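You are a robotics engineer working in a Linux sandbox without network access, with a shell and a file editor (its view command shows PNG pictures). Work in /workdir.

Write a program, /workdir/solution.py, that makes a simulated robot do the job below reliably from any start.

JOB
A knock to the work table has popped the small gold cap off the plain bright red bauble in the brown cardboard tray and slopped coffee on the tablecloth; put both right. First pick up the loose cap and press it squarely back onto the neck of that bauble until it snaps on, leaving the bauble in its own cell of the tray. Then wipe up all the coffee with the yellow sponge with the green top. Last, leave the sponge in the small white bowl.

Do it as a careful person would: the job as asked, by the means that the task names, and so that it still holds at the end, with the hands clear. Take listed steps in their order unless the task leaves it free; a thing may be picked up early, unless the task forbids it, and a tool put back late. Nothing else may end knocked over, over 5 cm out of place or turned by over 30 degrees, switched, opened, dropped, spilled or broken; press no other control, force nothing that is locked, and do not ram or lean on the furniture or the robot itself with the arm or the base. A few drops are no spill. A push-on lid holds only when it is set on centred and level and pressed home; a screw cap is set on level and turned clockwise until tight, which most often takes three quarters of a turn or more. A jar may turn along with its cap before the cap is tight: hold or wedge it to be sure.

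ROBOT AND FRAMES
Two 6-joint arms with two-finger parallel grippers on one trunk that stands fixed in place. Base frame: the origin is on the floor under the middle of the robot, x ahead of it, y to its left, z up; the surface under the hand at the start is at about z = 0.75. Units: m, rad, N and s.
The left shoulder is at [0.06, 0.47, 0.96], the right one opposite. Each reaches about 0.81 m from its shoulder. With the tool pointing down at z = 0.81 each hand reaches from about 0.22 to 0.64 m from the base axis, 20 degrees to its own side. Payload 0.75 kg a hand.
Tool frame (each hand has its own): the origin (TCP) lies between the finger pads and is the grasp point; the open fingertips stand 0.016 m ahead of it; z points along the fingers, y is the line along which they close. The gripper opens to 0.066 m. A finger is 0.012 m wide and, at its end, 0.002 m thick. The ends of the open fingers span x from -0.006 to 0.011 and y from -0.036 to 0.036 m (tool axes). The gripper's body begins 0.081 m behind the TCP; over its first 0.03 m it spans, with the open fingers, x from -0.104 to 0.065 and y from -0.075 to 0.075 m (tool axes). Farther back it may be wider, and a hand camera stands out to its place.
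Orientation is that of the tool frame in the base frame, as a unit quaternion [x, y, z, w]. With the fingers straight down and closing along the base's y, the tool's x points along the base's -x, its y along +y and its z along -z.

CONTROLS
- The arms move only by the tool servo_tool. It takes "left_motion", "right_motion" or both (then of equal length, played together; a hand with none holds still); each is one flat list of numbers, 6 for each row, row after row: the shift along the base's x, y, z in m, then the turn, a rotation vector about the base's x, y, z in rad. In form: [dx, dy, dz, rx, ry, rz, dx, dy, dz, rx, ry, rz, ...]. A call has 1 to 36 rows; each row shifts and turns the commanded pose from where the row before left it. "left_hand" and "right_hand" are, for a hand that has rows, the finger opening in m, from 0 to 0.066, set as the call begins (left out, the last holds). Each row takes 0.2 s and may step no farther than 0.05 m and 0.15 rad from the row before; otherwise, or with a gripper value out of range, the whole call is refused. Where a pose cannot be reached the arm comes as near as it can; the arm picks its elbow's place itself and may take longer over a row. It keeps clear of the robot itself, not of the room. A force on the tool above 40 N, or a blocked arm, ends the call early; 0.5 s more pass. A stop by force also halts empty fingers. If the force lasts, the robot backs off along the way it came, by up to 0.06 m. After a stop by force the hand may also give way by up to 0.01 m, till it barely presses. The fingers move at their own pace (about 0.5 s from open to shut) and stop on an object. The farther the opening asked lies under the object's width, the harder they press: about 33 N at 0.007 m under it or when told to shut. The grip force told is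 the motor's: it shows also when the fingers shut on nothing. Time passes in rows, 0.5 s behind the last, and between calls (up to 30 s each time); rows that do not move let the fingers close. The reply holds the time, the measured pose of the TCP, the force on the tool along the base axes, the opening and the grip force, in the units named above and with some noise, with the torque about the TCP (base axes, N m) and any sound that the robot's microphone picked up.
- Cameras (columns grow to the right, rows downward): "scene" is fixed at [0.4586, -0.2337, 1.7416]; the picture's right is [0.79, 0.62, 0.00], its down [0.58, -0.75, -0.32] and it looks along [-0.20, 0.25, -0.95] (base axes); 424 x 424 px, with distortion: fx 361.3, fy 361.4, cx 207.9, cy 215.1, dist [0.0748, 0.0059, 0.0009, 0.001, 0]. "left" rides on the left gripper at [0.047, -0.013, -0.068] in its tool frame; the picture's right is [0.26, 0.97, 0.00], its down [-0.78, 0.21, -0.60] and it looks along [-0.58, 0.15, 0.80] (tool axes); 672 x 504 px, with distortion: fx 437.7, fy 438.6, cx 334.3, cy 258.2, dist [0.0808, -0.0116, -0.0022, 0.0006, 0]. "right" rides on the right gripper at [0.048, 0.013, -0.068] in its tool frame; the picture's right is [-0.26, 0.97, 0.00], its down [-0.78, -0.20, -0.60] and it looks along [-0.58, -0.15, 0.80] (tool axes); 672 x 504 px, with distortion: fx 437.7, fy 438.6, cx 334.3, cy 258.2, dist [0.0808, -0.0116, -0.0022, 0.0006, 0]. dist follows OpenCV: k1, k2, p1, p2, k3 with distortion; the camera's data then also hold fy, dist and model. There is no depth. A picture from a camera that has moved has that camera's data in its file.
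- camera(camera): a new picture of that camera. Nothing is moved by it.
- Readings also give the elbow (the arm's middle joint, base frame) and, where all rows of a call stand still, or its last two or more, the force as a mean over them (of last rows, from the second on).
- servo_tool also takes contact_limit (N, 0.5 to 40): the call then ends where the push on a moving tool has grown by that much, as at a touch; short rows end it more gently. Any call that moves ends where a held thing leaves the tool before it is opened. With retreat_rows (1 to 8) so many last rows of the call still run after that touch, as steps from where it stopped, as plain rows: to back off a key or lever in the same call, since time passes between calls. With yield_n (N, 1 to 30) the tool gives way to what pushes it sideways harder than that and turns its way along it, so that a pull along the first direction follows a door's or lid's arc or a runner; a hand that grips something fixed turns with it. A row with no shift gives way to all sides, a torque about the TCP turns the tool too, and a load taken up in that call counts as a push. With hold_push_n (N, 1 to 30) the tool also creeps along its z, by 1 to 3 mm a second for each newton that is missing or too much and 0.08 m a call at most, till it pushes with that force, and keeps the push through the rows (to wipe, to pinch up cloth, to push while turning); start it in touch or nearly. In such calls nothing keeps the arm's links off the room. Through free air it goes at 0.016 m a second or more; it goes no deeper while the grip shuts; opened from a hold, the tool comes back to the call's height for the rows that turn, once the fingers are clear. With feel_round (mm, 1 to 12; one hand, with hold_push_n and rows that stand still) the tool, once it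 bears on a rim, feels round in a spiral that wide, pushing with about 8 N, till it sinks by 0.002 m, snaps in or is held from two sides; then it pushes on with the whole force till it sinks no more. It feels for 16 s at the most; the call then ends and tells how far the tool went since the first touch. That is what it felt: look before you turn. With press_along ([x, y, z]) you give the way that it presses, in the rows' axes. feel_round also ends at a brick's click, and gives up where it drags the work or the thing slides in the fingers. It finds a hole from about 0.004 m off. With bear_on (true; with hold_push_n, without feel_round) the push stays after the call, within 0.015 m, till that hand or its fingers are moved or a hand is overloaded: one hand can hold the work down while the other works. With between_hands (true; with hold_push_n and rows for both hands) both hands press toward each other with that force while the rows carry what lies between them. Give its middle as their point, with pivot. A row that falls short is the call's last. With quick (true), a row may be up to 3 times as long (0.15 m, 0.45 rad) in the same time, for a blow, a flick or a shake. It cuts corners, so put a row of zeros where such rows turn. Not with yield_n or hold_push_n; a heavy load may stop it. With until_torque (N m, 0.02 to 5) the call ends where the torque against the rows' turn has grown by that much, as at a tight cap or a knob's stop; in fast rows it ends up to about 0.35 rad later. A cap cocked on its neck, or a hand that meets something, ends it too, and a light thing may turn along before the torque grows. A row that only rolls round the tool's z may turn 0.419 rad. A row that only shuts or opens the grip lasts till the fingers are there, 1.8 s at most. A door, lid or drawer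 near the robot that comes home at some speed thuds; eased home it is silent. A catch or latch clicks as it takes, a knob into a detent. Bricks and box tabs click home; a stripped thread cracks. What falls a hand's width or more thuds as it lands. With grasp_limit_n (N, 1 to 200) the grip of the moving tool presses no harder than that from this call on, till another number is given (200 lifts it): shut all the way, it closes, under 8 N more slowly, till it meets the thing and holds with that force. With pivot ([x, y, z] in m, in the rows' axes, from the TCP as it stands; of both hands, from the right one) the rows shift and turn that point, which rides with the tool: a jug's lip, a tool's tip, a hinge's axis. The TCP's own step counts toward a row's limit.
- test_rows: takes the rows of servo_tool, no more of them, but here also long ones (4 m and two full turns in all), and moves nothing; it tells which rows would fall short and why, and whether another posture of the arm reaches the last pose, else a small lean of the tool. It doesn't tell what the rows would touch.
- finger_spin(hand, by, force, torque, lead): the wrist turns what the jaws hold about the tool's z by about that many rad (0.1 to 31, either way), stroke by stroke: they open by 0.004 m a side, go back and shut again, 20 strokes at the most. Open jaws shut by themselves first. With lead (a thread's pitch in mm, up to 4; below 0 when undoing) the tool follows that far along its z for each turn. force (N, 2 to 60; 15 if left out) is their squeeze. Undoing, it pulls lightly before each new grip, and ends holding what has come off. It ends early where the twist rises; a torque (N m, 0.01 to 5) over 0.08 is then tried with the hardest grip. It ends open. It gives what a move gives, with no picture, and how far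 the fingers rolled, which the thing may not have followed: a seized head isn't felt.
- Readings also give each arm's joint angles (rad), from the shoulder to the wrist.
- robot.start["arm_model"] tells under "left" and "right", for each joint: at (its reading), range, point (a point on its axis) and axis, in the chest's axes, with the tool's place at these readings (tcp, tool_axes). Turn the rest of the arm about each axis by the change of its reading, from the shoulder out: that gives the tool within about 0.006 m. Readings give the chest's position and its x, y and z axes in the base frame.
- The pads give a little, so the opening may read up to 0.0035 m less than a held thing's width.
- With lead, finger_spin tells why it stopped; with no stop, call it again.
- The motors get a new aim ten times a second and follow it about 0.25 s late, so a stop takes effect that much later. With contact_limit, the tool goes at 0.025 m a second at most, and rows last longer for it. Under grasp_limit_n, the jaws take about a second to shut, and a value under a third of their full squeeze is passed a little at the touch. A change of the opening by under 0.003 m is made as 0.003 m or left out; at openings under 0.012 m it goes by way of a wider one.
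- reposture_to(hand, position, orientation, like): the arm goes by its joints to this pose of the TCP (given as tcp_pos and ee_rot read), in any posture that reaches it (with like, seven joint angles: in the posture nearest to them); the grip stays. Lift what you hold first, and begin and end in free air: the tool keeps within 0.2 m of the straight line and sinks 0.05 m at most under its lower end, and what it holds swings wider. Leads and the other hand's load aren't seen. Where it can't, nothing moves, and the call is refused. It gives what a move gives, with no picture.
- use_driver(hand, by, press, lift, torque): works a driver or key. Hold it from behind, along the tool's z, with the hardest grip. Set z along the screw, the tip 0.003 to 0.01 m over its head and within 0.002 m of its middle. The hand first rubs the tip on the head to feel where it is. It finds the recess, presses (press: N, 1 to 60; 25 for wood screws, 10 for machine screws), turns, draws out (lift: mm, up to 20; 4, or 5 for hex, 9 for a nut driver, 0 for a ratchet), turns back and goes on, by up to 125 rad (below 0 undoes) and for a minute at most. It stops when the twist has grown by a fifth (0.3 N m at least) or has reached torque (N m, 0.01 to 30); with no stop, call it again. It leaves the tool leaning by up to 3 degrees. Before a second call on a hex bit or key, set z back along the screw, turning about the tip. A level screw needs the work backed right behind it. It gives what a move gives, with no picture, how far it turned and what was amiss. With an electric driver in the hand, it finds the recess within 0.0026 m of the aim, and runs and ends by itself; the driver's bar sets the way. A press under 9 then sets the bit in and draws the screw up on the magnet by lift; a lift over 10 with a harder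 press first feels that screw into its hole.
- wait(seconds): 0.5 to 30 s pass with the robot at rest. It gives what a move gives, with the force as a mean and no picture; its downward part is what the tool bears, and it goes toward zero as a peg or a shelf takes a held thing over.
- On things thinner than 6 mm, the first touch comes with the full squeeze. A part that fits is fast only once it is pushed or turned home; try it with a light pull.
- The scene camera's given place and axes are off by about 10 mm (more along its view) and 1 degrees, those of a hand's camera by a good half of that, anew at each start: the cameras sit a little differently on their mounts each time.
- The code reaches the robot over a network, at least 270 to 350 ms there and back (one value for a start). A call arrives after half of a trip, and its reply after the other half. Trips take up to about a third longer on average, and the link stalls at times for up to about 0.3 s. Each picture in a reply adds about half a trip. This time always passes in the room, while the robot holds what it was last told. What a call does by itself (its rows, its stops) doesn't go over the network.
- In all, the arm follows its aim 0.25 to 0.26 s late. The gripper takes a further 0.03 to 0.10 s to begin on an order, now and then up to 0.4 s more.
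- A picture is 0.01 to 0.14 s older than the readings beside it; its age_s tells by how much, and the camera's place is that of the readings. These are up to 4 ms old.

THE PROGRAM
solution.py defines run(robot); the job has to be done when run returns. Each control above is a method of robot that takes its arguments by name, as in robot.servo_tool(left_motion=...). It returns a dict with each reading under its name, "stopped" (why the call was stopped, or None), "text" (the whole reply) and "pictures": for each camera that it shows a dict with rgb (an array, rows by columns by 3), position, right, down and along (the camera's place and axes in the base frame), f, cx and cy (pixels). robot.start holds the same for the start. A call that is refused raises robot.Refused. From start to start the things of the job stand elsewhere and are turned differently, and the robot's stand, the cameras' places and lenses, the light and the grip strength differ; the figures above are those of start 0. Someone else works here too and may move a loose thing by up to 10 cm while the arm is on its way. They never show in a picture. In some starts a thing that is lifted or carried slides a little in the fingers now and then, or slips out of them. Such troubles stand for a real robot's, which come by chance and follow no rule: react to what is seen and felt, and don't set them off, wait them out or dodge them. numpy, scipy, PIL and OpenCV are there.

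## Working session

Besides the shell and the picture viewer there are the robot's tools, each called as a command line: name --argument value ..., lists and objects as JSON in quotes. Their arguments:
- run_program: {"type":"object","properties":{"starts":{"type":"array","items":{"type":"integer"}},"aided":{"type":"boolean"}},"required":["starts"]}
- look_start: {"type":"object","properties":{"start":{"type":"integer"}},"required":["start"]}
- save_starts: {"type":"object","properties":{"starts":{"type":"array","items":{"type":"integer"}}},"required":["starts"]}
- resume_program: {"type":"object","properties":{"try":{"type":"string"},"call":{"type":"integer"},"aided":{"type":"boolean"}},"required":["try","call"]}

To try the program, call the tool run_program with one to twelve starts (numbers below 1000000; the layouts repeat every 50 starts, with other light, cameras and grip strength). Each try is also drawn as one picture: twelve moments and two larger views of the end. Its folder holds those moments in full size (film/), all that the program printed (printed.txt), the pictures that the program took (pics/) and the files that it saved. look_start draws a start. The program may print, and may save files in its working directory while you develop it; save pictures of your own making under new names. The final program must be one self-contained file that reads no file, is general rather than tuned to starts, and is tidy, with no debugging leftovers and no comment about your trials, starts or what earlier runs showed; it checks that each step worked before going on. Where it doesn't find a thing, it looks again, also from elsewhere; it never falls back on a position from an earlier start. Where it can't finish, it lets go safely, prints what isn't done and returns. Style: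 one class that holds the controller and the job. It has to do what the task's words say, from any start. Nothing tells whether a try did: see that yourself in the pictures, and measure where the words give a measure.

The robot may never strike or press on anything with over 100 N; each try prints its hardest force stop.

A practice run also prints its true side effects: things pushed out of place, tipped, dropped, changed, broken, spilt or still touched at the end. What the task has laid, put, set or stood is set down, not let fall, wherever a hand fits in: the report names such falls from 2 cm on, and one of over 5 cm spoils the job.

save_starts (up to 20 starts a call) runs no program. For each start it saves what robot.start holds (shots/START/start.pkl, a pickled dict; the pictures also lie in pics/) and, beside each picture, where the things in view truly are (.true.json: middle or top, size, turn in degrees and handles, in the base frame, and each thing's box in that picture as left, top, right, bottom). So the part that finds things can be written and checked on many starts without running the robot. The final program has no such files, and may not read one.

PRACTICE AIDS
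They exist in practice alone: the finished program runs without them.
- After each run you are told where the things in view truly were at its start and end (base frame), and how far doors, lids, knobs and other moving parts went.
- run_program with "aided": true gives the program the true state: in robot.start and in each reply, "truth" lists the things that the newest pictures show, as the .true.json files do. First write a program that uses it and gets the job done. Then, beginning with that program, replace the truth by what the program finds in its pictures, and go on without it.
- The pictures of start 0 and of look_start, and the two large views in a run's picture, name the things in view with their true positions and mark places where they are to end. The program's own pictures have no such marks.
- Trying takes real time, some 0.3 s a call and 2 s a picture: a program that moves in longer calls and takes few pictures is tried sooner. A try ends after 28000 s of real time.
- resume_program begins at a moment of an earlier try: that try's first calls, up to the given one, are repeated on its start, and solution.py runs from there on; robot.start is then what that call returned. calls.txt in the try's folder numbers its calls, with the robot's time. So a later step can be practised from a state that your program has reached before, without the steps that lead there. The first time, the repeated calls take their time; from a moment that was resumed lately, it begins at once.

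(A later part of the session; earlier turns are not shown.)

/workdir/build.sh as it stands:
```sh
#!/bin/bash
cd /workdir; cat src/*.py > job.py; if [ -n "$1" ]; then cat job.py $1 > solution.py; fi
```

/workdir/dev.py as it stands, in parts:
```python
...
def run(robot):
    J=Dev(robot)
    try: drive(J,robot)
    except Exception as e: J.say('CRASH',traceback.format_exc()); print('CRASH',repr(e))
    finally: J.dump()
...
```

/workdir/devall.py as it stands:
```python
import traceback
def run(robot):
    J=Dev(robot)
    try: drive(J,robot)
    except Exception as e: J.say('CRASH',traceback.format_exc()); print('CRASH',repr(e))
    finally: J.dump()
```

resume_program --try "046_start226" --call 111 --aided true

```text
start 226: the program ran to its end; ended at 273 s after 12 calls; force stops 0; side effects: none; picture: runs/047_start226/film.png
truly, at the start (base frame, m): plain bauble middle [0.374, 0.278, 0.786], turned -90.0 degrees; sponge middle [0.339, -0.309, 0.766]; weighing bowl middle [0.441, -0.372, 0.774], turned -89.0 degrees; bauble cap middle [0.374, 0.134, 0.823], turned -90.0 degrees; bauble cap middle [0.374, 0.062, 0.823], turned -90.0 degrees; bauble cap middle [0.374, 0.206, 0.823], turned -90.0 degrees; bauble cap middle [0.446, 0.134, 0.823], turned -90.0 degrees; plain bauble middle [0.374, 0.134, 0.786], turned -90.0 degrees; bauble cap middle [0.446, 0.206, 0.823], turned -90.0 degrees; plain bauble middle [0.374, 0.062, 0.786], turned -90.0 degrees; plain bauble middle [0.374, 0.206, 0.786], turned -90.0 degrees; plain bauble middle [0.446, 0.134, 0.786], turned -90.0 degrees; bauble cap middle [0.446, 0.278, 0.823], turned -90.0 degrees; plain bauble middle [0.446, 0.206, 0.786], turned -90.0 degrees; bauble tray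 middle [0.41, 0.17, 0.764], turned -90.0 degrees; bauble cap middle [0.29, 0.02, 0.759], turned -90.0 degrees
truly, at the end (base frame, m): plain bauble middle [0.373, 0.279, 0.786], turned -90.0 degrees; sponge middle [0.464, -0.37, 0.8]; weighing bowl middle [0.448, -0.371, 0.774], turned -89.0 degrees; rubber stamp middle [0.54, -0.39, 0.789], turned -90.0 degrees; transfer sheet middle [0.57, -0.28, 0.751], its own corners [[0.525, -0.235, 0.75], [0.525, -0.325, 0.75], [0.615, -0.325, 0.75], [0.615, -0.235, 0.75]], 100% lying open; gift card middle [0.545, -0.51, 0.75], turned -90.0 degrees; ink pad middle [0.68, -0.39, 0.758], turned -90.0 degrees; kitchen scale tare button middle [0.539, -0.155, 0.769], slid to -0.0 (shut 0.0, open 0.002); bauble cap middle [0.372, 0.28, 0.823], turned -89.0 degrees; star-print card stand middle [0.7, -0.53, 0.761], turned -87.0 degrees; bauble top half middle [0.76, -0.25, 0.819], turned -90.0 degrees; kitchen scale middle [0.625, -0.1, 0.759], turned -90.0 degrees; bauble cap middle [0.446, 0.278, 0.823], turned -90.0 degrees; fillable bauble middle [0.76, -0.25, 0.773], turned -90.0 degrees; wooden ring stand middle [0.76, -0.25, 0.757], turned -90.0 degrees; bauble cap middle [0.374, 0.206, 0.823], turned -90.0 degrees
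truly, parts that move: kitchen scale tare button slides from 0 (shut) to 2 (open) mm: -0 at the start, -0 to -0 on the way, -0 at the end; turntable switch slides from 0 (shut) to 14 (open) mm: 0 at the start, 0 to 0 on the way, 0 at the end; engraver switch slides from 0 (shut) to 14 (open) mm: 0 at the start, 0 to 0 on the way, 0 at the end; cash box lid turns from 0 (shut) to 105 (open) degrees: -0 at the start, -0 to -0 on the way, -0 at the end; turntable plate turns from 0 (shut) to 360 (open) degrees: 0 at the start, 0 to 0 on the way, 0 at the end; heat press switch slides from 0 (shut) to 14 (open) mm: 0 at the start, 0 to 0 on the way, 0 at the end
True
```

```bash
cd /workdir; cat runs/047_start226/log.txt | cut -c1-220; cat lg.sh
```

```text
t248   look 0 right [('sponge', [0.456, -0.369, 0.814], None)]
t248 > tuck_in (right)
t252    . r [ 422.7 -377.7  900.8] F [1.  0.3 1.1] w 66.0 g 0 q [ 14   9 106   0  64   0]  
t252   look 1 right [('sponge', [0.456, -0.369, 0.814], None)]
t252 find_vertical {up=[-41.8  15.2 999. ] doubt=0.01472}
t252 find_sponge {centre=[ 451.4 -370.3  826.9] way=[969.4 245.  -14.1] up=[ 13.4   4.9 999.9]}
t252 > nudge (right {centre=[ 451.4 -370.3  826.9] way=[969.4 245.  -14.1] up=[ 13.4   4.9 999.9]})
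t255    . r [ 388.7 -385.7  840.2] F [ 0.7 -1.5 -4.7] w 8.7 g 0 q [ 15   9 121  -2  49   2]  
t258    . r [ 389.  -385.2  813.7] F [-7.6 -1.4 -2.2] w 8.7 g 0 q [ 15  12 122  -2  43   2]  
t261    . r [ 420.5 -378.6  811.3] F [-0.8 -0.5 -1. ] w 8.5 g 0 q [ 15  17 115  -2  46   2]  
t264    . r [ 390.1 -385.3  810.4] F [ 3.   0.  -4.8] w 8.5 g 0 q [ 15  13 122  -2  43   3]  
t268    . r [ 391.4 -385.6  842.1] F [ 4.6  2.7 -0.4] w 8.5 g 0 q [ 15   9 120  -2  49   2]  
t270    . r [ 391.4 -385.3  842.1] F [-3.8 -1.5 -1.1] w 66.0 g 0 q [ 15   9 120  -2  49   2]  
t273    . r [ 424.  -377.2  898.9] F [ 0.5  0.4 -1.4] w 66.0 g 0 q [ 15   8 108  -2  61   2]  
t273   look 2 right [('sponge', [0.464, -0.37, 0.8], None)]
t273 find_vertical {up=[113.2  15.9 993.4] doubt=0.01361}
t273 find_sponge {centre=[ 461.2 -370.1  812. ] way=[607.7  51.2 792.5] up=[-790.3  -59.6  609.8]}
t273 tuck_in True
#!/bin/bash
# lg.sh runprefix [pattern]
pat=${2:-'TOUCH|sits_as_before False|press \(|heard|cap_on_neck|put_cap|press_from|!!|find_neck None|find_held None'}
for d in runs/$1*; do echo "== $d"; grep -v '   \.' $d/log.txt | grep -E "$pat" | sed "s/('sponge'[^)]*)//; s/  */ /g" | cut -c1-150; done
```

resume_program --try "046_start225" --call 191 --aided true

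```text
start 225: the program ran to its end; ended at 490 s after 12 calls; force stops 0; side effects: none; picture: runs/048_start225/film.png
truly, at the start (base frame, m): plain bauble middle [0.424, 0.328, 0.786], turned -90.0 degrees; sponge middle [0.334, -0.227, 0.766]; weighing bowl middle [0.472, -0.325, 0.774], turned -65.0 degrees; bauble cap middle [0.424, 0.112, 0.823], turned -90.0 degrees; bauble cap middle [0.424, 0.184, 0.823], turned -90.0 degrees; bauble cap middle [0.424, 0.256, 0.823], turned -90.0 degrees; plain bauble middle [0.424, 0.112, 0.786], turned -90.0 degrees; bauble cap middle [0.34, 0.07, 0.759], turned -90.0 degrees; plain bauble middle [0.424, 0.184, 0.786], turned -90.0 degrees; bauble cap middle [0.496, 0.184, 0.823], turned -90.0 degrees; plain bauble middle [0.424, 0.256, 0.786], turned -90.0 degrees; bauble cap middle [0.496, 0.256, 0.823], turned -90.0 degrees; plain bauble middle [0.496, 0.184, 0.786], turned -90.0 degrees; bauble tray middle [0.46, 0.22, 0.764], turned -90.0 degrees; plain bauble middle [0.496, 0.256, 0.786], turned -90.0 degrees; bauble cap middle [0.496, 0.328, 0.823], turned -90.0 degrees
truly, at the end (base frame, m): plain bauble middle [0.424, 0.327, 0.786], turned -90.0 degrees; sponge middle [0.491, -0.319, 0.8]; weighing bowl middle [0.48, -0.323, 0.774], turned -65.0 degrees; rubber stamp middle [0.59, -0.34, 0.789], turned -90.0 degrees; gift card middle [0.595, -0.46, 0.75], turned -90.0 degrees; transfer sheet middle [0.62, -0.23, 0.751], its own corners [[0.575, -0.185, 0.75], [0.575, -0.275, 0.75], [0.665, -0.275, 0.75], [0.665, -0.185, 0.75]], 100% lying open; kitchen scale tare button middle [0.589, -0.105, 0.769], slid to -0.0 (shut 0.0, open 0.002); ink pad middle [0.73, -0.34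, 0.758], turned -90.0 degrees; coin middle [0.66, -0.52, 0.751], turned -90.0 degrees; bauble cap middle [0.424, 0.326, 0.823], turned -90.0 degrees; star-print card stand middle [0.75, -0.48, 0.761], turned -87.0 degrees; bauble cap middle [0.496, 0.328, 0.823], turned -90.0 degrees; bauble cap middle [0.424, 0.256, 0.823], turned -90.0 degrees; kitchen scale middle [0.675, -0.05, 0.759], turned -90.0 degrees; bauble top half middle [0.81, -0.2, 0.819], turned -90.0 degrees; fillable bauble middle [0.81, -0.2, 0.773], turned -90.0 degrees
truly, parts that move: turntable switch slides from 0 (shut) to 14 (open) mm: 0 at the start, 0 to 0 on the way, 0 at the end; kitchen scale tare button slides from 0 (shut) to 2 (open) mm: -0 at the start, -0 to -0 on the way, -0 at the end; turntable plate turns from 0 (shut) to 360 (open) degrees: 0 at the start, 0 to 0 on the way, 0 at the end; cash box lid turns from 0 (shut) to 105 (open) degrees: -0 at the start, -0 to -0 on the way, -0 at the end
True
```

```bash
cd /workdir; cat > devx.py <<'E'
def drive(J,robot):
    J.run()
E
cat devbase.py devall.py devx.py > dev.py; ./build.sh dev.py
cat src/38_seek.py src/40_cap.py
```

```text
    # ------------------------------------------------------------ searching

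    def clearance(self, plan, free):
        """How far each place on a plan is from all that is not free."""
        return cv2.distanceTransform(np.uint8(np.pad(free, 1)), cv2.DIST_L2, 5)[1:-1, 1:-1] * plan.step

    def survey(self):
        """A picture from the scene camera with both arms out of its way; it also renews the map of the table."""
        for hand in self.arms:
            self.stand_aside(hand)
        view = self.look("scene")
        if not any(arm.laden for arm in self.arms.values()):
            self.table = self.plan(view, TABLE_Z)
            for bowl in self.spot_bowl(view)[:1]:
                self.table.cloth &= np.linalg.norm((self.table.points - bowl.centre)[..., :2], axis=-1) > BOWL_RADIUS
        return view

    def bare_spot(self, near, room):
        """The nearest place on the cloth with that much room around it."""
        clear = self.clearance(self.table, self.table.cloth)
        places = self.table.points[clear >= min(room, clear.max())]
        return places[np.linalg.norm(places - near, axis=1).argmin()]

    def stand_aside(self, hand):
        """Take a hand to its own side; a laden one stays low above bare cloth."""
        side = np.sign(self.arms[hand].points[1, 1])
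        place, axes = np.array([0.25, 0.5 * side, 1.03]), DOWNWARD
        if self.arms[hand].laden:
            place = np.r_[self.bare_spot([0.25, 0.5 * side, TABLE_Z], 0.08)[:2], TRAVEL_Z]
        if np.linalg.norm(self.pose(hand)[0] - place) > 0.03:
            self.travel(hand, place, axes)

    def set_down(self, hand, near):
        """Put what a hand holds on the bare cloth; gives the place."""
        room, hold = (0.05, 0.001) if hand == "left" else (0.07, SPONGE_HOLD + 0.008)
        place = self.bare_spot(near, room)
        self.travel(hand, place + (hold + 0.02) * UP)
        self.move(hand, place + (hold + 0.006) * UP, DOWNWARD)
        self.dip(hand, NOWHERE, TABLE_Z + hold - 0.003, rest=False)
        if hand == "left":
            self.let_go(hand, 0.035)
        else:
            self.leave_sponge(hand, TABLE_Z + SPONGE[2])
        self.move(hand, place + 0.06 * UP, step=0.012)
        return place

    def look_down_at(self, hand, place, height=0.15):
        """A picture from above, with the place in the gap between the fingers."""
        outward = self.unit(self.outreach(hand, place)) if hand == "right" else AHEAD
        tip = np.r_[place[:2], TABLE_Z + height] - (0.01 + 0.1 * height) * outward
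        self.travel(hand, self.within(hand, tip, 0.56), self.facing(outward))
        view = self.look(hand)
        self.learn_mount(hand, view)
        self.learn_lean(hand, view)
        return view

    def facing(self, way):
        """The tool's axes with the fingers down and the camera looking along a level way."""
        return self.turn(np.arctan2(way[1], way[0]) * UP) @ DOWNWARD

    def guesses(self, hand, spot):
        """Where a thing seems to be: by the scene camera, twice, and then by the hand's own from several places."""
        for _ in range(2):
            yield from spot(self.survey())[:2]
        for y in np.sign(self.arms[hand].points[1, 1]) * np.array([0.0, 0.15, 0.3, 0.45]):
            for x in (0.28, 0.42):
                yield from spot(self.look_down_at(hand, np.array([x, y, TABLE_Z]), 0.22))[:1]

    def locate(self, hand, spot, name, guess=None, height=0.15):
        """Bring a hand above a thing; gives the picture from there and the thing's patch in it."""
        known = [] if guess is None else [guess]
        for place in chain(known, (patch.centre for patch in self.guesses(hand, spot))):
            for _ in range(3):
                view = self.look_down_at(hand, place, height)
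                near = [patch for patch in spot(view) if np.linalg.norm((patch.centre - place)[:2]) < 0.15]
                if not near:
                    break
                if np.linalg.norm((near[0].centre - place)[:2]) < 0.03:
                    return view, near[0]
                place = near[0].centre
        raise RuntimeError(f"the {name} was not found")

    # -------------------------------------------------------------- the cap

    def cap_bauble(self):
        baubles = self.spot_bauble(self.survey())
        self.ball = baubles[0].centre if baubles else self.locate("left", self.spot_bauble, "red bauble")[1].centre
        axis = None
        for _ in range(16):
            if axis is None:
                self.snapped = False
                held = self.take_cap("left")
                if held is None or not self.set_cap_on(held):
                    continue
            elif axis[2] < np.cos(0.3):
                self.set_upright(axis)
            else:
                self.press_from_above(axis)
            axis = self.cap_on_neck()
            if axis is not None and self.snapped and axis[2] >= np.cos(0.3):
                return
        raise RuntimeError("the cap did not snap on")

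    def take_cap(self, hand):
        """Pick the cap off the cloth; gives the middle of its foot in the tool frame, from the fingertips."""
        self.grip(hand, OPEN)
        view, patch = self.locate(hand, self.spot_cap, "cap", self.cap)
        self.cap = None
        foot = self.cap_on_cloth(view, patch.centre * [1, 1, 0] + TABLE_Z * UP, 0.03)
        if foot is None:
            return None
        self.move(hand, foot + 0.04 * UP, DOWNWARD, **{hand + "_hand": 0.04})
        view = self.look(hand)
        self.learn_mount(hand, view)
        foot = self.cap_on_cloth(view, foot, 0.015)
        if foot is None:
            return None
        self.settle(hand, foot + 0.025 * UP, DOWNWARD, 0.003, 4)
        self.move(hand, foot + 0.008 * UP, DOWNWARD)
        self.dip(hand, NOWHERE, foot[2] - 0.006, rest=False)
        foot[2] = self.pose(hand)[0][2]
        self.dip(hand, NOWHERE, foot[2] + 0.006)
        self.move(hand, foot + 0.010 * UP, DOWNWARD)
        foot = self.cap_on_cloth(self.look(hand), foot, 0.008)
        if foot is None:
            return None
        self.settle(hand, foot + 0.002 * UP, DOWNWARD, 0.001, 6)
        self.grip(hand, 0, 200)
        if not self.has_cap(hand):
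            self.grip(hand, 0.04)
            return None
        self.arms[hand].laden = True
        tip, axes = self.pose(hand)
        return axes.T @ (foot + 0.001 * UP - tip) * [1, 0, 1]

    def cap_on_cloth(self, view, foot, leeway):
        sight = self.find_cap(view, foot + 0.004 * UP, leeway)
        return None if sight is None else view.eye + sight * (foot[2] + 0.004 - view.eye[2]) / sight[2] - 0.004 * UP

    def has_cap(self, hand):
        return 0.012 < self.opening(hand) < 0.0175

    def see_ball(self, held=None):
        """Look at the bauble from where the hand is and note its middle; None if it doesn't show."""
        view = self.look("left")
        view.hidden = self.finger_mask(view) | (held is not None and self.cap_mask(view, held))
        ball = self.find_ball(view, self.ball, 0, view.hidden) or self.find_ball(view, self.ball, 0.015, view.hidden)
        if ball is None:
            return None
        self.ball = ball.centre
        return view

    def come_over_ball(self, held):
        view, patch = self.locate("left", self.spot_bauble, "red bauble", self.ball)
        self.ball = patch.centre
        self.move("left", self.ball + 0.09 * UP, DOWNWARD)
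        view = self.look("left")
        hidden = self.finger_mask(view) | (held is not None and self.cap_mask(view, held))
        self.learn_lean("left", view)
        ball = self.find_ball(view, self.ball, 0.02, hidden)
        if ball:
            self.ball = ball.centre

    def set_cap_on(self, held):
        """Try the cap on the neck with light touches till it sinks, press it, and let go.

        A cap that has cocked in the fingers is put back on the cloth, to be picked up level; that gives False.
        """
        hand, axis, axes, lost, first, deep = "left", UP, DOWNWARD, True, None, 0.0025
        for _ in range(12):
            if lost and self.has_cap(hand):
                self.come_over_ball(held)
            lost = True
            if not self.has_cap(hand):
                self.let_go(hand, 0.03)
                return True
            self.move(hand, self.ball + NECK_RISE * axis + [0.006, 0, 0.040] - axes @ held, axes)
            view = self.see_ball(held)
            neck = view and self.find_neck(view, self.ball, view.hidden)
            if not neck:
                continue
            first = first or view
            if not self.sits_as_before(view, first):
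                break
            axis, axes = neck.axis, self.swing(UP, UP + neck.axis) @ DOWNWARD
            self.move(hand, self.ball + NECK_RISE * axis + [0.001, -0.0007, 0.005] - axes @ held, axes)
            view = self.see_ball(held)
            seen = view and self.find_held(view, held, AHEAD)
            if seen is None:
                continue
            held, mouth, lost = seen, self.ball + NECK_RISE * axis + next(self.aims), False
            depth = self.touch_neck(held, mouth, axes, deep)
            if depth > deep:
                for force in (6, 10, 13):
                    if self.snapped or self.sunk(held, mouth) > deep + 0.003 or not self.press(hand, force * UP):
                        break
                self.press(hand, NOWHERE)
                self.let_go(hand, 0.03)
                return True
            deep = min(deep, max(depth + 0.0023, 0.001))
            self.dip(hand, held, mouth[2] + 0.005)
        self.cap = self.set_down(hand, self.ball - 0.1 * AHEAD)
        return False

    def touch_neck(self, held, mouth, axes, deep):
        """Lower the cap with a few newtons, and once more where it is nearly deep; gives how far it sank."""
        self.line_up(held, mouth, axes)
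        lever = self.point("left", held)[1][2, 1]
        reach = np.clip(6.0 * lever ** 2 / STIFFNESS[1], 0.004, 0.006)
        self.dip("left", held, mouth[2] - reach, rest=False)
        if -0.0012 < self.sunk(held, mouth) - deep < 0.0002:
            self.dip("left", held, mouth[2] - reach - 0.002, rest=False)
        return self.sunk(held, mouth)

    def sunk(self, held, mouth):
        return mouth[2] - self.point("left", held)[0][2]

    def line_up(self, held, mouth, axes):
        """Nudge the base joint and the wrist till a dip of the shoulder would land the cap on the mouth."""
        for _ in range(8):
            angles = self.joints("left")
            foot, jacobian = self.point("left", held)
            slant = jacobian[:, 1] / jacobian[2, 1]
            landing = (jacobian - np.outer(slant, jacobian[2]))[:2, [0, 4]]
            change = np.zeros(6)
            change[[0, 4]] = np.linalg.solve(landing, (mouth - foot + slant * (foot - mouth)[2])[:2])
            size = np.abs(change) * np.linalg.norm(jacobian, axis=0)
            if size.max() > 0.003 or not 0.0015 < (foot - mouth)[2] < 0.008:
                self.move("left", mouth + 0.004 * slant - axes @ held, axes)
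            elif size.max() > 0.0003:
                change[size <= 0.0003] = 0
                self.steer("left", [angles + change / 2, angles + change])
            else:
                break

    def along(self, axis):
        """The tool's axes for fingers that point down a leaning axis, as far as there is room."""
        lean = self.turn_of(self.swing(UP, axis))
        return self.turn(self.unit(lean) * min(np.linalg.norm(lean), 0.38)) @ DOWNWARD

    def cap_on_neck(self):
        """The way from the bauble's middle to the cap on it; None if the neck is bare."""
        axis, axes = None, DOWNWARD
        for height in (0.07, 0.075, 0.09):
            self.travel("left", self.ball - height * axes[:, 2], axes)
            view = self.see_ball()
            crown = view and self.find_crown(view, self.ball, view.hidden)
            if crown:
                axis, before, axes = crown.axis, axes, self.along(crown.axis)
                if axes[:, 2] @ before[:, 2] > np.cos(0.12):
                    break
        return axis

    def press_from_above(self, axis):
        """Straddle the cap's loop, so that the fingertips bear on its shoulders, and push it home."""
        hand, axes = "left", self.along(axis)
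        top = self.ball + (NECK_RISE - 0.0035 + CAP_HEIGHT) * axis
        for _ in range(4):
            self.move(hand, top + 0.015 * axis, axes, left_hand=0.024)
            self.line_up(NOWHERE, top + 0.0005 * AHEAD, axes)
            for _ in range(3):
                if self.sunk(NOWHERE, top) < -0.002:
                    self.dip(hand, NOWHERE, top[2] + 0.0012, learn=True)
            if self.grip(hand, 0.009) < 0.012:
                self.dip(hand, NOWHERE, top[2] - 0.002, rest=False)
                through_foot = self.unit(top - self.ball + BALL_RADIUS * UP)
                for force in (8, 13, 17, 21, 25):
                    strayed = np.linalg.norm(self.pose(hand)[0] - top) > 0.005
                    if self.snapped or strayed or not self.press(hand, force * through_foot):
                        break
                self.press(hand, NOWHERE)
                self.dip(hand, NOWHERE, self.pose(hand)[0][2] + 0.002)
                self.grip(hand, 0.024)
                return
            top += max(0.0007 - self.sunk(NOWHERE, top), 0) * axis
            self.grip(hand, 0.024)

    def set_upright(self, axis):
        """Take a leaning bauble by its cap and turn it about its middle."""
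        hand, axes = "left", self.along(axis)
        hold = self.ball + NECK_RISE * axis
        self.move(hand, hold - 0.02 * axes[:, 2], axes, left_hand=0.026)
        self.settle(hand, hold, axes, 0.0015)
        self.grip(hand, 0, 15)
        if self.has_cap(hand):
            tip, axes = self.pose(hand)
            turns = self.turn(np.outer(np.linspace(0.1, 1, 10), self.turn_of(self.swing(axis, UP))))
            self.follow(hand, [(self.ball + turn @ (tip - self.ball) - 0.001 * UP, turn @ axes) for turn in turns])
        self.grip(hand, 0.026)
```

run_program --starts '[232,233,234,235,238,239,240,241]'

```text
start 232: the program ran to its end; ended at 283 s after 126 calls; force stops 0; side effects: none; picture: runs/049_start232/film.png
truly, at the start (base frame, m): plain bauble middle [0.374, 0.278, 0.786], turned -90.0 degrees; sponge middle [0.273, -0.125, 0.766]; weighing bowl middle [0.442, -0.259, 0.774], turned 3.0 degrees; bauble cap middle [0.374, 0.134, 0.823], turned -90.0 degrees; bauble cap middle [0.374, 0.206, 0.823], turned -90.0 degrees; bauble cap middle [0.374, 0.062, 0.823], turned -90.0 degrees; bauble cap middle [0.446, 0.134, 0.823], turned -90.0 degrees; bauble cap middle [0.446, 0.206, 0.823], turned -90.0 degrees; plain bauble middle [0.374, 0.134, 0.786], turned -90.0 degrees; plain bauble middle [0.374, 0.206, 0.786], turned -90.0 degrees; bauble cap middle [0.446, 0.278, 0.823], turned -90.0 degrees; plain bauble middle [0.374, 0.062, 0.786], turned -90.0 degrees; plain bauble middle [0.446, 0.134, 0.786], turned -90.0 degrees; plain bauble middle [0.446, 0.206, 0.786], turned -90.0 degrees; bauble tray middle [0.41, 0.17, 0.764], turned -90.0 degrees; plain bauble middle [0.446, 0.278, 0.786], turned -90.0 degrees
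truly, at the end (base frame, m): plain bauble middle [0.373, 0.278, 0.786], turned -90.0 degrees; sponge middle [0.454, -0.251, 0.8]; weighing bowl middle [0.442, -0.259, 0.774], turned 3.0 degrees; bauble cap middle [0.373, 0.279, 0.823], turned -113.0 degrees; bauble cap middle [0.446, 0.278, 0.823], turned -90.0 degrees; bauble cap middle [0.374, 0.206, 0.823], turned -90.0 degrees; plain bauble middle [0.446, 0.278, 0.786], turned -90.0 degrees; plain bauble middle [0.374, 0.206, 0.786], turned -90.0 degrees; rubber stamp middle [0.54, -0.39, 0.789], turned -90.0 degrees; bauble cap middle [0.446, 0.206, 0.823], turned -90.0 degrees; gift card middle [0.545, -0.51, 0.75], turned -90.0 degrees; cash box key middle [0.52, -0.723, 0.79], turned to 0.0 degrees (shut 0.0, open 90.0); plain bauble middle [0.446, 0.206, 0.786], turned -90.0 degrees; bauble cap middle [0.374, 0.134, 0.823], turned -90.0 degrees
truly, parts that move: kitchen scale tare button slides from 0 (shut) to 2 (open) mm: -0 at the start, -0 to -0 on the way, -0 at the end; turntable switch slides from 0 (shut) to 14 (open) mm: 0 at the start, 0 to 0 on the way, 0 at the end; engraver switch slides from 0 (shut) to 14 (open) mm: 0 at the start, 0 to 0 on the way, 0 at the end; turntable plate turns from 0 (shut) to 360 (open) degrees: 0 at the start, 0 to 0 on the way, 0 at the end; cash box key turns from 0 (shut) to 90 (open) degrees: 0 at the start, 0 to 0 on the way, 0 at the end
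Done: cap on, coffee wiped up, sponge in the bowl.

start 233: the program ran to its end; ended at 260 s after 113 calls; force stops 0; side effects: none; picture: runs/049_start233/film.png
truly, at the start (base frame, m): plain bauble middle [0.374, 0.328, 0.786], turned -90.0 degrees; sponge middle [0.317, -0.2, 0.766]; weighing bowl middle [0.474, -0.233, 0.774], turned 89.0 degrees; bauble cap middle [0.374, 0.112, 0.823], turned -90.0 degrees; bauble cap middle [0.374, 0.184, 0.823], turned -90.0 degrees; bauble cap middle [0.29, 0.07, 0.759], turned -90.0 degrees; plain bauble middle [0.374, 0.112, 0.786], turned -90.0 degrees; bauble cap middle [0.374, 0.256, 0.823], turned -90.0 degrees; kitchen scale tare button middle [0.539, -0.105, 0.769], slid to -0.0 (shut 0.0, open 0.002); bauble cap middle [0.446, 0.184, 0.823], turned -90.0 degrees; plain bauble middle [0.374, 0.184, 0.786], turned -90.0 degrees; bauble cap middle [0.446, 0.256, 0.823], turned -90.0 degrees; plain bauble middle [0.374, 0.256, 0.786], turned -90.0 degrees; plain bauble middle [0.446, 0.184, 0.786], turned -90.0 degrees; bauble cap middle [0.446, 0.328, 0.823], turned -90.0 degrees; plain bauble middle [0.446, 0.256, 0.786], turned -90.0 degrees
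truly, at the end (base frame, m): plain bauble middle [0.373, 0.328, 0.786], turned -90.0 degrees; sponge middle [0.485, -0.225, 0.8]; weighing bowl middle [0.474, -0.233, 0.774], turned 89.0 degrees; bauble cap middle [0.372, 0.329, 0.823], turned -91.0 degrees; bauble cap middle [0.446, 0.328, 0.823], turned -90.0 degrees; bauble cap middle [0.374, 0.256, 0.823], turned -90.0 degrees; plain bauble middle [0.446, 0.328, 0.786], turned -90.0 degrees; plain bauble middle [0.374, 0.256, 0.786], turned -90.0 degrees; bauble cap middle [0.446, 0.256, 0.823], turned -90.0 degrees; plain bauble middle [0.446, 0.256, 0.786], turned -90.0 degrees; bauble cap middle [0.374, 0.184, 0.823], turned -90.0 degrees; cash box key middle [0.52, -0.673, 0.79], turned to 0.0 degrees (shut 0.0, open 90.0); heat press switch middle [0.534, 0.627, 0.771], slid to 0.0 (shut 0.0, open 0.014); white print blank middle [0.545, 0.51, 0.751], turned -90.0 degrees; gift card middle [0.545, -0.46, 0.75], turned -90.0 degrees; engraver switch middle [0.634, 0.337, 0.95], slid to 0.0 (shut 0.0, open 0.014)
truly, parts that move: kitchen scale tare button slides from 0 (shut) to 2 (open) mm: -0 at the start, -0 to -0 on the way, -0 at the end; turntable switch slides from 0 (shut) to 14 (open) mm: 0 at the start, 0 to 0 on the way, 0 at the end; heat press switch slides from 0 (shut) to 14 (open) mm: 0 at the start, 0 to 0 on the way, 0 at the end; engraver switch slides from 0 (shut) to 14 (open) mm: 0 at the start, 0 to 0 on the way, 0 at the end; turntable plate turns from 0 (shut) to 360 (open) degrees: 0 at the start, 0 to 0 on the way, 0 at the end; cash box key turns from 0 (shut) to 90 (open) degrees: 0 at the start, 0 to 0 on the way, 0 at the end
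Done: cap on, coffee wiped up, sponge in the bowl.

start 234: the program ran to its end; ended at 287 s after 126 calls; force stops 0; side effects: none; picture: runs/049_start234/film.png
truly, at the start (base frame, m): plain bauble middle [0.374, 0.278, 0.786], turned -90.0 degrees; sponge middle [0.284, -0.365, 0.766]; weighing bowl middle [0.459, -0.317, 0.774], turned -86.0 degrees; bauble cap middle [0.374, 0.062, 0.823], turned -90.0 degrees; bauble cap middle [0.374, 0.134, 0.823], turned -90.0 degrees; bauble cap middle [0.446, 0.134, 0.823], turned -90.0 degrees; bauble cap middle [0.374, 0.206, 0.823], turned -90.0 degrees; plain bauble middle [0.374, 0.062, 0.786], turned -90.0 degrees; plain bauble middle [0.374, 0.134, 0.786], turned -90.0 degrees; bauble cap middle [0.446, 0.206, 0.823], turned -90.0 degrees; plain bauble middle [0.446, 0.134, 0.786], turned -90.0 degrees; plain bauble middle [0.374, 0.206, 0.786], turned -90.0 degrees; bauble cap middle [0.29, 0.02, 0.759], turned -90.0 degrees; bauble tray middle [0.41, 0.17, 0.764], turned -90.0 degrees; plain bauble middle [0.446, 0.206, 0.786], turned -90.0 degrees; bauble cap middle [0.446, 0.278, 0.823], turned -90.0 degrees
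truly, at the end (base frame, m): plain bauble middle [0.374, 0.278, 0.786], turned -89.0 degrees; sponge middle [0.47, -0.311, 0.8]; weighing bowl middle [0.459, -0.317, 0.774], turned -86.0 degrees; bauble cap middle [0.374, 0.278, 0.823], turned -88.0 degrees; bauble cap middle [0.446, 0.278, 0.823], turned -90.0 degrees; bauble cap middle [0.374, 0.206, 0.823], turned -90.0 degrees; plain bauble middle [0.446, 0.278, 0.786], turned -90.0 degrees; heat press switch middle [0.534, 0.577, 0.771], slid to 0.0 (shut 0.0, open 0.014); rubber stamp middle [0.54, -0.39, 0.789], turned -90.0 degrees; plain bauble middle [0.374, 0.206, 0.786], turned -90.0 degrees; white print blank middle [0.545, 0.46, 0.751], turned -90.0 degrees; gift card middle [0.545, -0.51, 0.75], turned -90.0 degrees; bauble cap middle [0.446, 0.206, 0.823], turned -90.0 degrees; cash box key middle [0.52, -0.723, 0.79], turned to 0.0 degrees (shut 0.0, open 90.0); plain bauble middle [0.446, 0.206, 0.786], turned -90.0 degrees; engraver switch middle [0.634, 0.287, 0.95], slid to 0.0 (shut 0.0, open 0.014)
truly, parts that move: kitchen scale tare button slides from 0 (shut) to 2 (open) mm: -0 at the start, -0 to -0 on the way, -0 at the end; heat press switch slides from 0 (shut) to 14 (open) mm: 0 at the start, 0 to 0 on the way, 0 at the end; engraver switch slides from 0 (shut) to 14 (open) mm: 0 at the start, 0 to 0 on the way, 0 at the end; turntable switch slides from 0 (shut) to 14 (open) mm: 0 at the start, 0 to 0 on the way, 0 at the end; turntable plate turns from 0 (shut) to 360 (open) degrees: 0 at the start, 0 to 0 on the way, 0 at the end; cash box lid turns from 0 (shut) to 105 (open) degrees: -0 at the start, -0 to -0 on the way, -0 at the end; cash box key turns from 0 (shut) to 90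 (open) degrees: 0 at the start, 0 to 0 on the way, 0 at the end
Done: cap on, coffee wiped up, sponge in the bowl.

start 235: the program ran to its end; ended at 307 s after 149 calls; force stops 0; side effects: none; picture: runs/049_start235/film.png
truly, at the start (base frame, m): plain bauble middle [0.374, 0.278, 0.786], turned -90.0 degrees; sponge middle [0.331, -0.382, 0.766]; weighing bowl middle [0.473, -0.296, 0.774], turned -90.0 degrees; bauble cap middle [0.374, 0.134, 0.823], turned -90.0 degrees; bauble cap middle [0.374, 0.062, 0.823], turned -90.0 degrees; bauble cap middle [0.374, 0.206, 0.823], turned -90.0 degrees; bauble cap middle [0.446, 0.134, 0.823], turned -90.0 degrees; bauble cap middle [0.446, 0.206, 0.823], turned -90.0 degrees; plain bauble middle [0.374, 0.134, 0.786], turned -90.0 degrees; plain bauble middle [0.374, 0.062, 0.786], turned -90.0 degrees; plain bauble middle [0.374, 0.206, 0.786], turned -90.0 degrees; plain bauble middle [0.446, 0.134, 0.786], turned -90.0 degrees; bauble cap middle [0.446, 0.278, 0.823], turned -90.0 degrees; plain bauble middle [0.446, 0.206, 0.786], turned -90.0 degrees; bauble tray middle [0.41, 0.17, 0.764], turned -90.0 degrees; bauble cap middle [0.29, 0.02, 0.759], turned -90.0 degrees
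truly, at the end (base frame, m): plain bauble middle [0.373, 0.278, 0.786], turned -90.0 degrees; sponge middle [0.485, -0.292, 0.8]; weighing bowl middle [0.473, -0.296, 0.774], turned -89.0 degrees; bauble cap middle [0.372, 0.279, 0.823], turned -91.0 degrees; bauble cap middle [0.446, 0.278, 0.823], turned -90.0 degrees; bauble cap middle [0.374, 0.206, 0.823], turned -90.0 degrees; plain bauble middle [0.446, 0.278, 0.786], turned -90.0 degrees; heat press switch middle [0.534, 0.577, 0.771], slid to 0.0 (shut 0.0, open 0.014); rubber stamp middle [0.54, -0.39, 0.789], turned -90.0 degrees; gift card middle [0.545, -0.51, 0.75], turned -90.0 degrees; white print blank middle [0.545, 0.46, 0.751], turned -90.0 degrees; plain bauble middle [0.374, 0.206, 0.786], turned -90.0 degrees; bauble cap middle [0.446, 0.206, 0.823], turned -90.0 degrees; cash box key middle [0.52, -0.723, 0.79], turned to 0.0 degrees (shut 0.0, open 90.0); plain bauble middle [0.446, 0.206, 0.786], turned -90.0 degrees; engraver switch middle [0.634, 0.287, 0.95], slid to 0.0 (shut 0.0, open 0.014)
truly, parts that move: kitchen scale tare button slides from 0 (shut) to 2 (open) mm: -0 at the start, -0 to -0 on the way, -0 at the end; heat press switch slides from 0 (shut) to 14 (open) mm: 0 at the start, 0 to 0 on the way, 0 at the end; turntable switch slides from 0 (shut) to 14 (open) mm: 0 at the start, 0 to 0 on the way, 0 at the end; engraver switch slides from 0 (shut) to 14 (open) mm: 0 at the start, 0 to 0 on the way, 0 at the end; turntable plate turns from 0 (shut) to 360 (open) degrees: 0 at the start, 0 to 0 on the way, 0 at the end; cash box lid turns from 0 (shut) to 105 (open) degrees: -0 at the start, -0 to -0 on the way, -0 at the end; cash box key turns from 0 (shut) to 90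 (open) degrees: 0 at the start, 0 to 0 on the way, 0 at the end
Done: cap on, coffee wiped up, sponge in the bowl.

start 238: the program ran to its end; ended at 318 s after 146 calls; force stops 0; side effects: none; picture: runs/049_start238/film.png
truly, at the start (base frame, m): plain bauble middle [0.374, 0.278, 0.786], turned -90.0 degrees; sponge middle [0.3, -0.349, 0.766]; weighing bowl middle [0.442, -0.301, 0.774], turned 99.0 degrees; bauble cap middle [0.374, 0.134, 0.823], turned -90.0 degrees; bauble cap middle [0.374, 0.062, 0.823], turned -90.0 degrees; bauble cap middle [0.374, 0.206, 0.823], turned -90.0 degrees; bauble cap middle [0.446, 0.134, 0.823], turned -90.0 degrees; plain bauble middle [0.374, 0.134, 0.786], turned -90.0 degrees; plain bauble middle [0.374, 0.062, 0.786], turned -90.0 degrees; bauble cap middle [0.446, 0.206, 0.823], turned -90.0 degrees; plain bauble middle [0.374, 0.206, 0.786], turned -90.0 degrees; plain bauble middle [0.446, 0.134, 0.786], turned -90.0 degrees; plain bauble middle [0.446, 0.206, 0.786], turned -90.0 degrees; bauble cap middle [0.446, 0.278, 0.823], turned -90.0 degrees; bauble tray middle [0.41, 0.17, 0.764], turned -90.0 degrees; bauble cap middle [0.29, 0.02, 0.759], turned -90.0 degrees
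truly, at the end (base frame, m): plain bauble middle [0.374, 0.278, 0.786], turned -90.0 degrees; sponge middle [0.455, -0.296, 0.8]; weighing bowl middle [0.442, -0.301, 0.774], turned 99.0 degrees; bauble cap middle [0.374, 0.279, 0.823], turned -90.0 degrees; bauble cap middle [0.446, 0.278, 0.823], turned -90.0 degrees; bauble cap middle [0.374, 0.206, 0.823], turned -90.0 degrees; plain bauble middle [0.446, 0.278, 0.786], turned -90.0 degrees; rubber stamp middle [0.54, -0.39, 0.789], turned -90.0 degrees; gift card middle [0.545, -0.51, 0.75], turned -90.0 degrees; plain bauble middle [0.374, 0.206, 0.786], turned -90.0 degrees; white print blank middle [0.545, 0.46, 0.751], turned -90.0 degrees; bauble cap middle [0.446, 0.206, 0.823], turned -90.0 degrees; cash box key middle [0.52, -0.723, 0.79], turned to 0.0 degrees (shut 0.0, open 90.0); plain bauble middle [0.446, 0.206, 0.786], turned -90.0 degrees
truly, parts that move: kitchen scale tare button slides from 0 (shut) to 2 (open) mm: -0 at the start, -0 to -0 on the way, -0 at the end; turntable switch slides from 0 (shut) to 14 (open) mm: 0 at the start, 0 to 0 on the way, 0 at the end; turntable plate turns from 0 (shut) to 360 (open) degrees: 0 at the start, 0 to 0 on the way, 0 at the end; cash box lid turns from 0 (shut) to 105 (open) degrees: -0 at the start, -0 to -0 on the way, -0 at the end; cash box key turns from 0 (shut) to 90 (open) degrees: 0 at the start, 0 to 0 on the way, 0 at the end
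Not done: the sponge is not in the bowl (the sponge could not be picked up)

start 239: the program ran to its end; ended at 272 s after 127 calls; force stops 0; side effects: none; picture: runs/049_start239/film.png
truly, at the start (base frame, m): plain bauble middle [0.374, 0.278, 0.786], turned -90.0 degrees; sponge middle [0.277, -0.375, 0.766]; weighing bowl middle [0.437, -0.38, 0.774], turned -128.0 degrees; bauble cap middle [0.374, 0.134, 0.823], turned -90.0 degrees; bauble cap middle [0.446, 0.134, 0.823], turned -90.0 degrees; bauble cap middle [0.374, 0.206, 0.823], turned -90.0 degrees; bauble cap middle [0.446, 0.206, 0.823], turned -90.0 degrees; plain bauble middle [0.374, 0.134, 0.786], turned -90.0 degrees; plain bauble middle [0.446, 0.134, 0.786], turned -90.0 degrees; plain bauble middle [0.374, 0.206, 0.786], turned -90.0 degrees; plain bauble middle [0.446, 0.206, 0.786], turned -90.0 degrees; plain bauble middle [0.374, 0.062, 0.786], turned -90.0 degrees; bauble cap middle [0.446, 0.278, 0.823], turned -90.0 degrees; bauble tray middle [0.41, 0.17, 0.764], turned -90.0 degrees; plain bauble middle [0.446, 0.278, 0.786], turned -90.0 degrees; turntable switch middle [0.529, 0.107, 0.767], slid to 0.0 (shut 0.0, open 0.014)
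truly, at the end (base frame, m): plain bauble middle [0.374, 0.278, 0.786], turned -90.0 degrees; sponge middle [0.449, -0.375, 0.8]; weighing bowl middle [0.437, -0.38, 0.774], turned -128.0 degrees; bauble cap middle [0.374, 0.278, 0.823], turned -90.0 degrees; bauble cap middle [0.446, 0.278, 0.823], turned -90.0 degrees; bauble cap middle [0.374, 0.206, 0.823], turned -90.0 degrees; plain bauble middle [0.446, 0.278, 0.786], turned -90.0 degrees; rubber stamp middle [0.54, -0.39, 0.789], turned -90.0 degrees; gift card middle [0.545, -0.51, 0.75], turned -90.0 degrees; plain bauble middle [0.374, 0.206, 0.786], turned -90.0 degrees; bauble cap middle [0.446, 0.206, 0.823], turned -90.0 degrees; cash box key middle [0.52, -0.723, 0.79], turned to 0.0 degrees (shut 0.0, open 90.0); plain bauble middle [0.446, 0.206, 0.786], turned -90.0 degrees
truly, parts that move: turntable switch slides from 0 (shut) to 14 (open) mm: 0 at the start, 0 to 0 on the way, 0 at the end; kitchen scale tare button slides from 0 (shut) to 2 (open) mm: -0 at the start, -0 to -0 on the way, -0 at the end; cash box key turns from 0 (shut) to 90 (open) degrees: 0 at the start, 0 to 0 on the way, 0 at the end; turntable plate turns from 0 (shut) to 360 (open) degrees: 0 at the start, 0 to 0 on the way, 0 at the end; cash box lid turns from 0 (shut) to 105 (open) degrees: -0 at the start, -0 to -0 on the way, -0 at the end
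Done: cap on, coffee wiped up, sponge in the bowl.

start 240: the program ran to its end; ended at 308 s after 137 calls; force stops 0; side effects: none; picture: runs/049_start240/film.png
truly, at the start (base frame, m): plain bauble middle [0.324, 0.328, 0.786], turned -90.0 degrees; sponge middle [0.329, -0.324, 0.766]; weighing bowl middle [0.367, -0.184, 0.774], turned -122.0 degrees; bauble cap middle [0.396, 0.184, 0.823], turned -90.0 degrees; bauble cap middle [0.324, 0.184, 0.823], turned -90.0 degrees; bauble cap middle [0.396, 0.256, 0.823], turned -90.0 degrees; bauble cap middle [0.324, 0.256, 0.823], turned -90.0 degrees; bauble cap middle [0.324, 0.112, 0.823], turned -90.0 degrees; bauble cap middle [0.396, 0.328, 0.823], turned -90.0 degrees; plain bauble middle [0.396, 0.184, 0.786], turned -90.0 degrees; plain bauble middle [0.324, 0.184, 0.786], turned -90.0 degrees; plain bauble middle [0.396, 0.256, 0.786], turned -90.0 degrees; plain bauble middle [0.324, 0.256, 0.786], turned -90.0 degrees; engraver switch middle [0.584, 0.337, 0.95], slid to 0.0 (shut 0.0, open 0.014); plain bauble middle [0.324, 0.112, 0.786], turned -90.0 degrees; bauble tray middle [0.36, 0.22, 0.764], turned -90.0 degrees
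truly, at the end (base frame, m): plain bauble middle [0.321, 0.327, 0.786], turned -91.0 degrees; sponge middle [0.378, -0.174, 0.8]; weighing bowl middle [0.366, -0.184, 0.774], turned -121.0 degrees; bauble cap middle [0.319, 0.326, 0.823], turned -99.0 degrees; bauble cap middle [0.396, 0.328, 0.823], turned -90.0 degrees; bauble cap middle [0.324, 0.256, 0.823], turned -90.0 degrees; plain bauble middle [0.396, 0.328, 0.786], turned -90.0 degrees; bauble cap middle [0.396, 0.256, 0.823], turned -90.0 degrees; plain bauble middle [0.324, 0.256, 0.786], turned -90.0 degrees; engraver switch middle [0.584, 0.337, 0.95], slid to 0.0 (shut 0.0, open 0.014); white print blank middle [0.495, 0.51, 0.751], turned -90.0 degrees; heat press switch middle [0.484, 0.627, 0.771], slid to 0.0 (shut 0.0, open 0.014); plain bauble middle [0.396, 0.256, 0.786], turned -90.0 degrees; gift card middle [0.495, -0.46, 0.75], turned -90.0 degrees; rubber stamp middle [0.49, -0.34, 0.789], turned -90.0 degrees; start key middle [0.63, 0.39, 0.987], slid to -0.0 (shut 0.0, open 0.002)
truly, parts that move: engraver switch slides from 0 (shut) to 14 (open) mm: 0 at the start, 0 to 0 on the way, 0 at the end; kitchen scale tare button slides from 0 (shut) to 2 (open) mm: -0 at the start, -0 to -0 on the way, -0 at the end; heat press switch slides from 0 (shut) to 14 (open) mm: 0 at the start, 0 to 0 on the way, 0 at the end; start key slides from 0 (shut) to 2 (open) mm: -0 at the start, -0 to -0 on the way, -0 at the end; turntable switch slides from 0 (shut) to 14 (open) mm: 0 at the start, 0 to 0 on the way, 0 at the end; turntable plate turns from 0 (shut) to 360 (open) degrees: 0 at the start, 0 to 0 on the way, 0 at the end; cash box lid turns from 0 (shut) to 105 (open) degrees: -0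 at the start, -0 to -0 on the way, -0 at the end
Done: cap on, coffee wiped up, sponge in the bowl.

start 241: the program ran to its end; ended at 314 s after 142 calls; force stops 0; side effects: none; picture: runs/049_start241/film.png
truly, at the start (base frame, m): plain bauble middle [0.424, 0.278, 0.786], turned -90.0 degrees; sponge middle [0.332, -0.201, 0.766]; weighing bowl middle [0.489, -0.249, 0.774], turned 91.0 degrees; bauble cap middle [0.424, 0.062, 0.823], turned -90.0 degrees; bauble cap middle [0.424, 0.134, 0.823], turned -90.0 degrees; kitchen scale tare button middle [0.589, -0.155, 0.769], slid to -0.0 (shut 0.0, open 0.002); bauble cap middle [0.424, 0.206, 0.823], turned -90.0 degrees; bauble cap middle [0.34, 0.02, 0.759], turned -90.0 degrees; plain bauble middle [0.424, 0.062, 0.786], turned -90.0 degrees; plain bauble middle [0.424, 0.134, 0.786], turned -90.0 degrees; bauble cap middle [0.496, 0.134, 0.823], turned -90.0 degrees; plain bauble middle [0.424, 0.206, 0.786], turned -90.0 degrees; bauble cap middle [0.496, 0.206, 0.823], turned -90.0 degrees; transfer sheet middle [0.62, -0.28, 0.751], its own corners [[0.575, -0.235, 0.75], [0.575, -0.325, 0.75], [0.665, -0.325, 0.75], [0.665, -0.235, 0.75]], 100% lying open; rubber stamp middle [0.59, -0.39, 0.789], turned -90.0 degrees; plain bauble middle [0.496, 0.134, 0.786], turned -90.0 degrees
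truly, at the end (base frame, m): plain bauble middle [0.423, 0.277, 0.786], turned -91.0 degrees; sponge middle [0.501, -0.242, 0.8]; weighing bowl middle [0.489, -0.249, 0.774], turned 91.0 degrees; bauble cap middle [0.423, 0.277, 0.823], turned -67.0 degrees; bauble cap middle [0.496, 0.278, 0.823], turned -90.0 degrees; bauble cap middle [0.424, 0.206, 0.823], turned -90.0 degrees; plain bauble middle [0.496, 0.278, 0.786], turned -90.0 degrees; plain bauble middle [0.424, 0.206, 0.786], turned -90.0 degrees
truly, parts that move: kitchen scale tare button slides from 0 (shut) to 2 (open) mm: -0 at the start, -0 to -0 on the way, -0 at the end; heat press switch slides from 0 (shut) to 14 (open) mm: 0 at the start, 0 to 0 on the way, 0 at the end; turntable switch slides from 0 (shut) to 14 (open) mm: 0 at the start, 0 to 0 on the way, 0 at the end; turntable plate turns from 0 (shut) to 360 (open) degrees: 0 at the start, 0 to 0 on the way, 0 at the end; cash box lid turns from 0 (shut) to 105 (open) degrees: -0 at the start, -0 to -0 on the way, -0 at the end
Done: cap on, coffee wiped up, sponge in the bowl.
```

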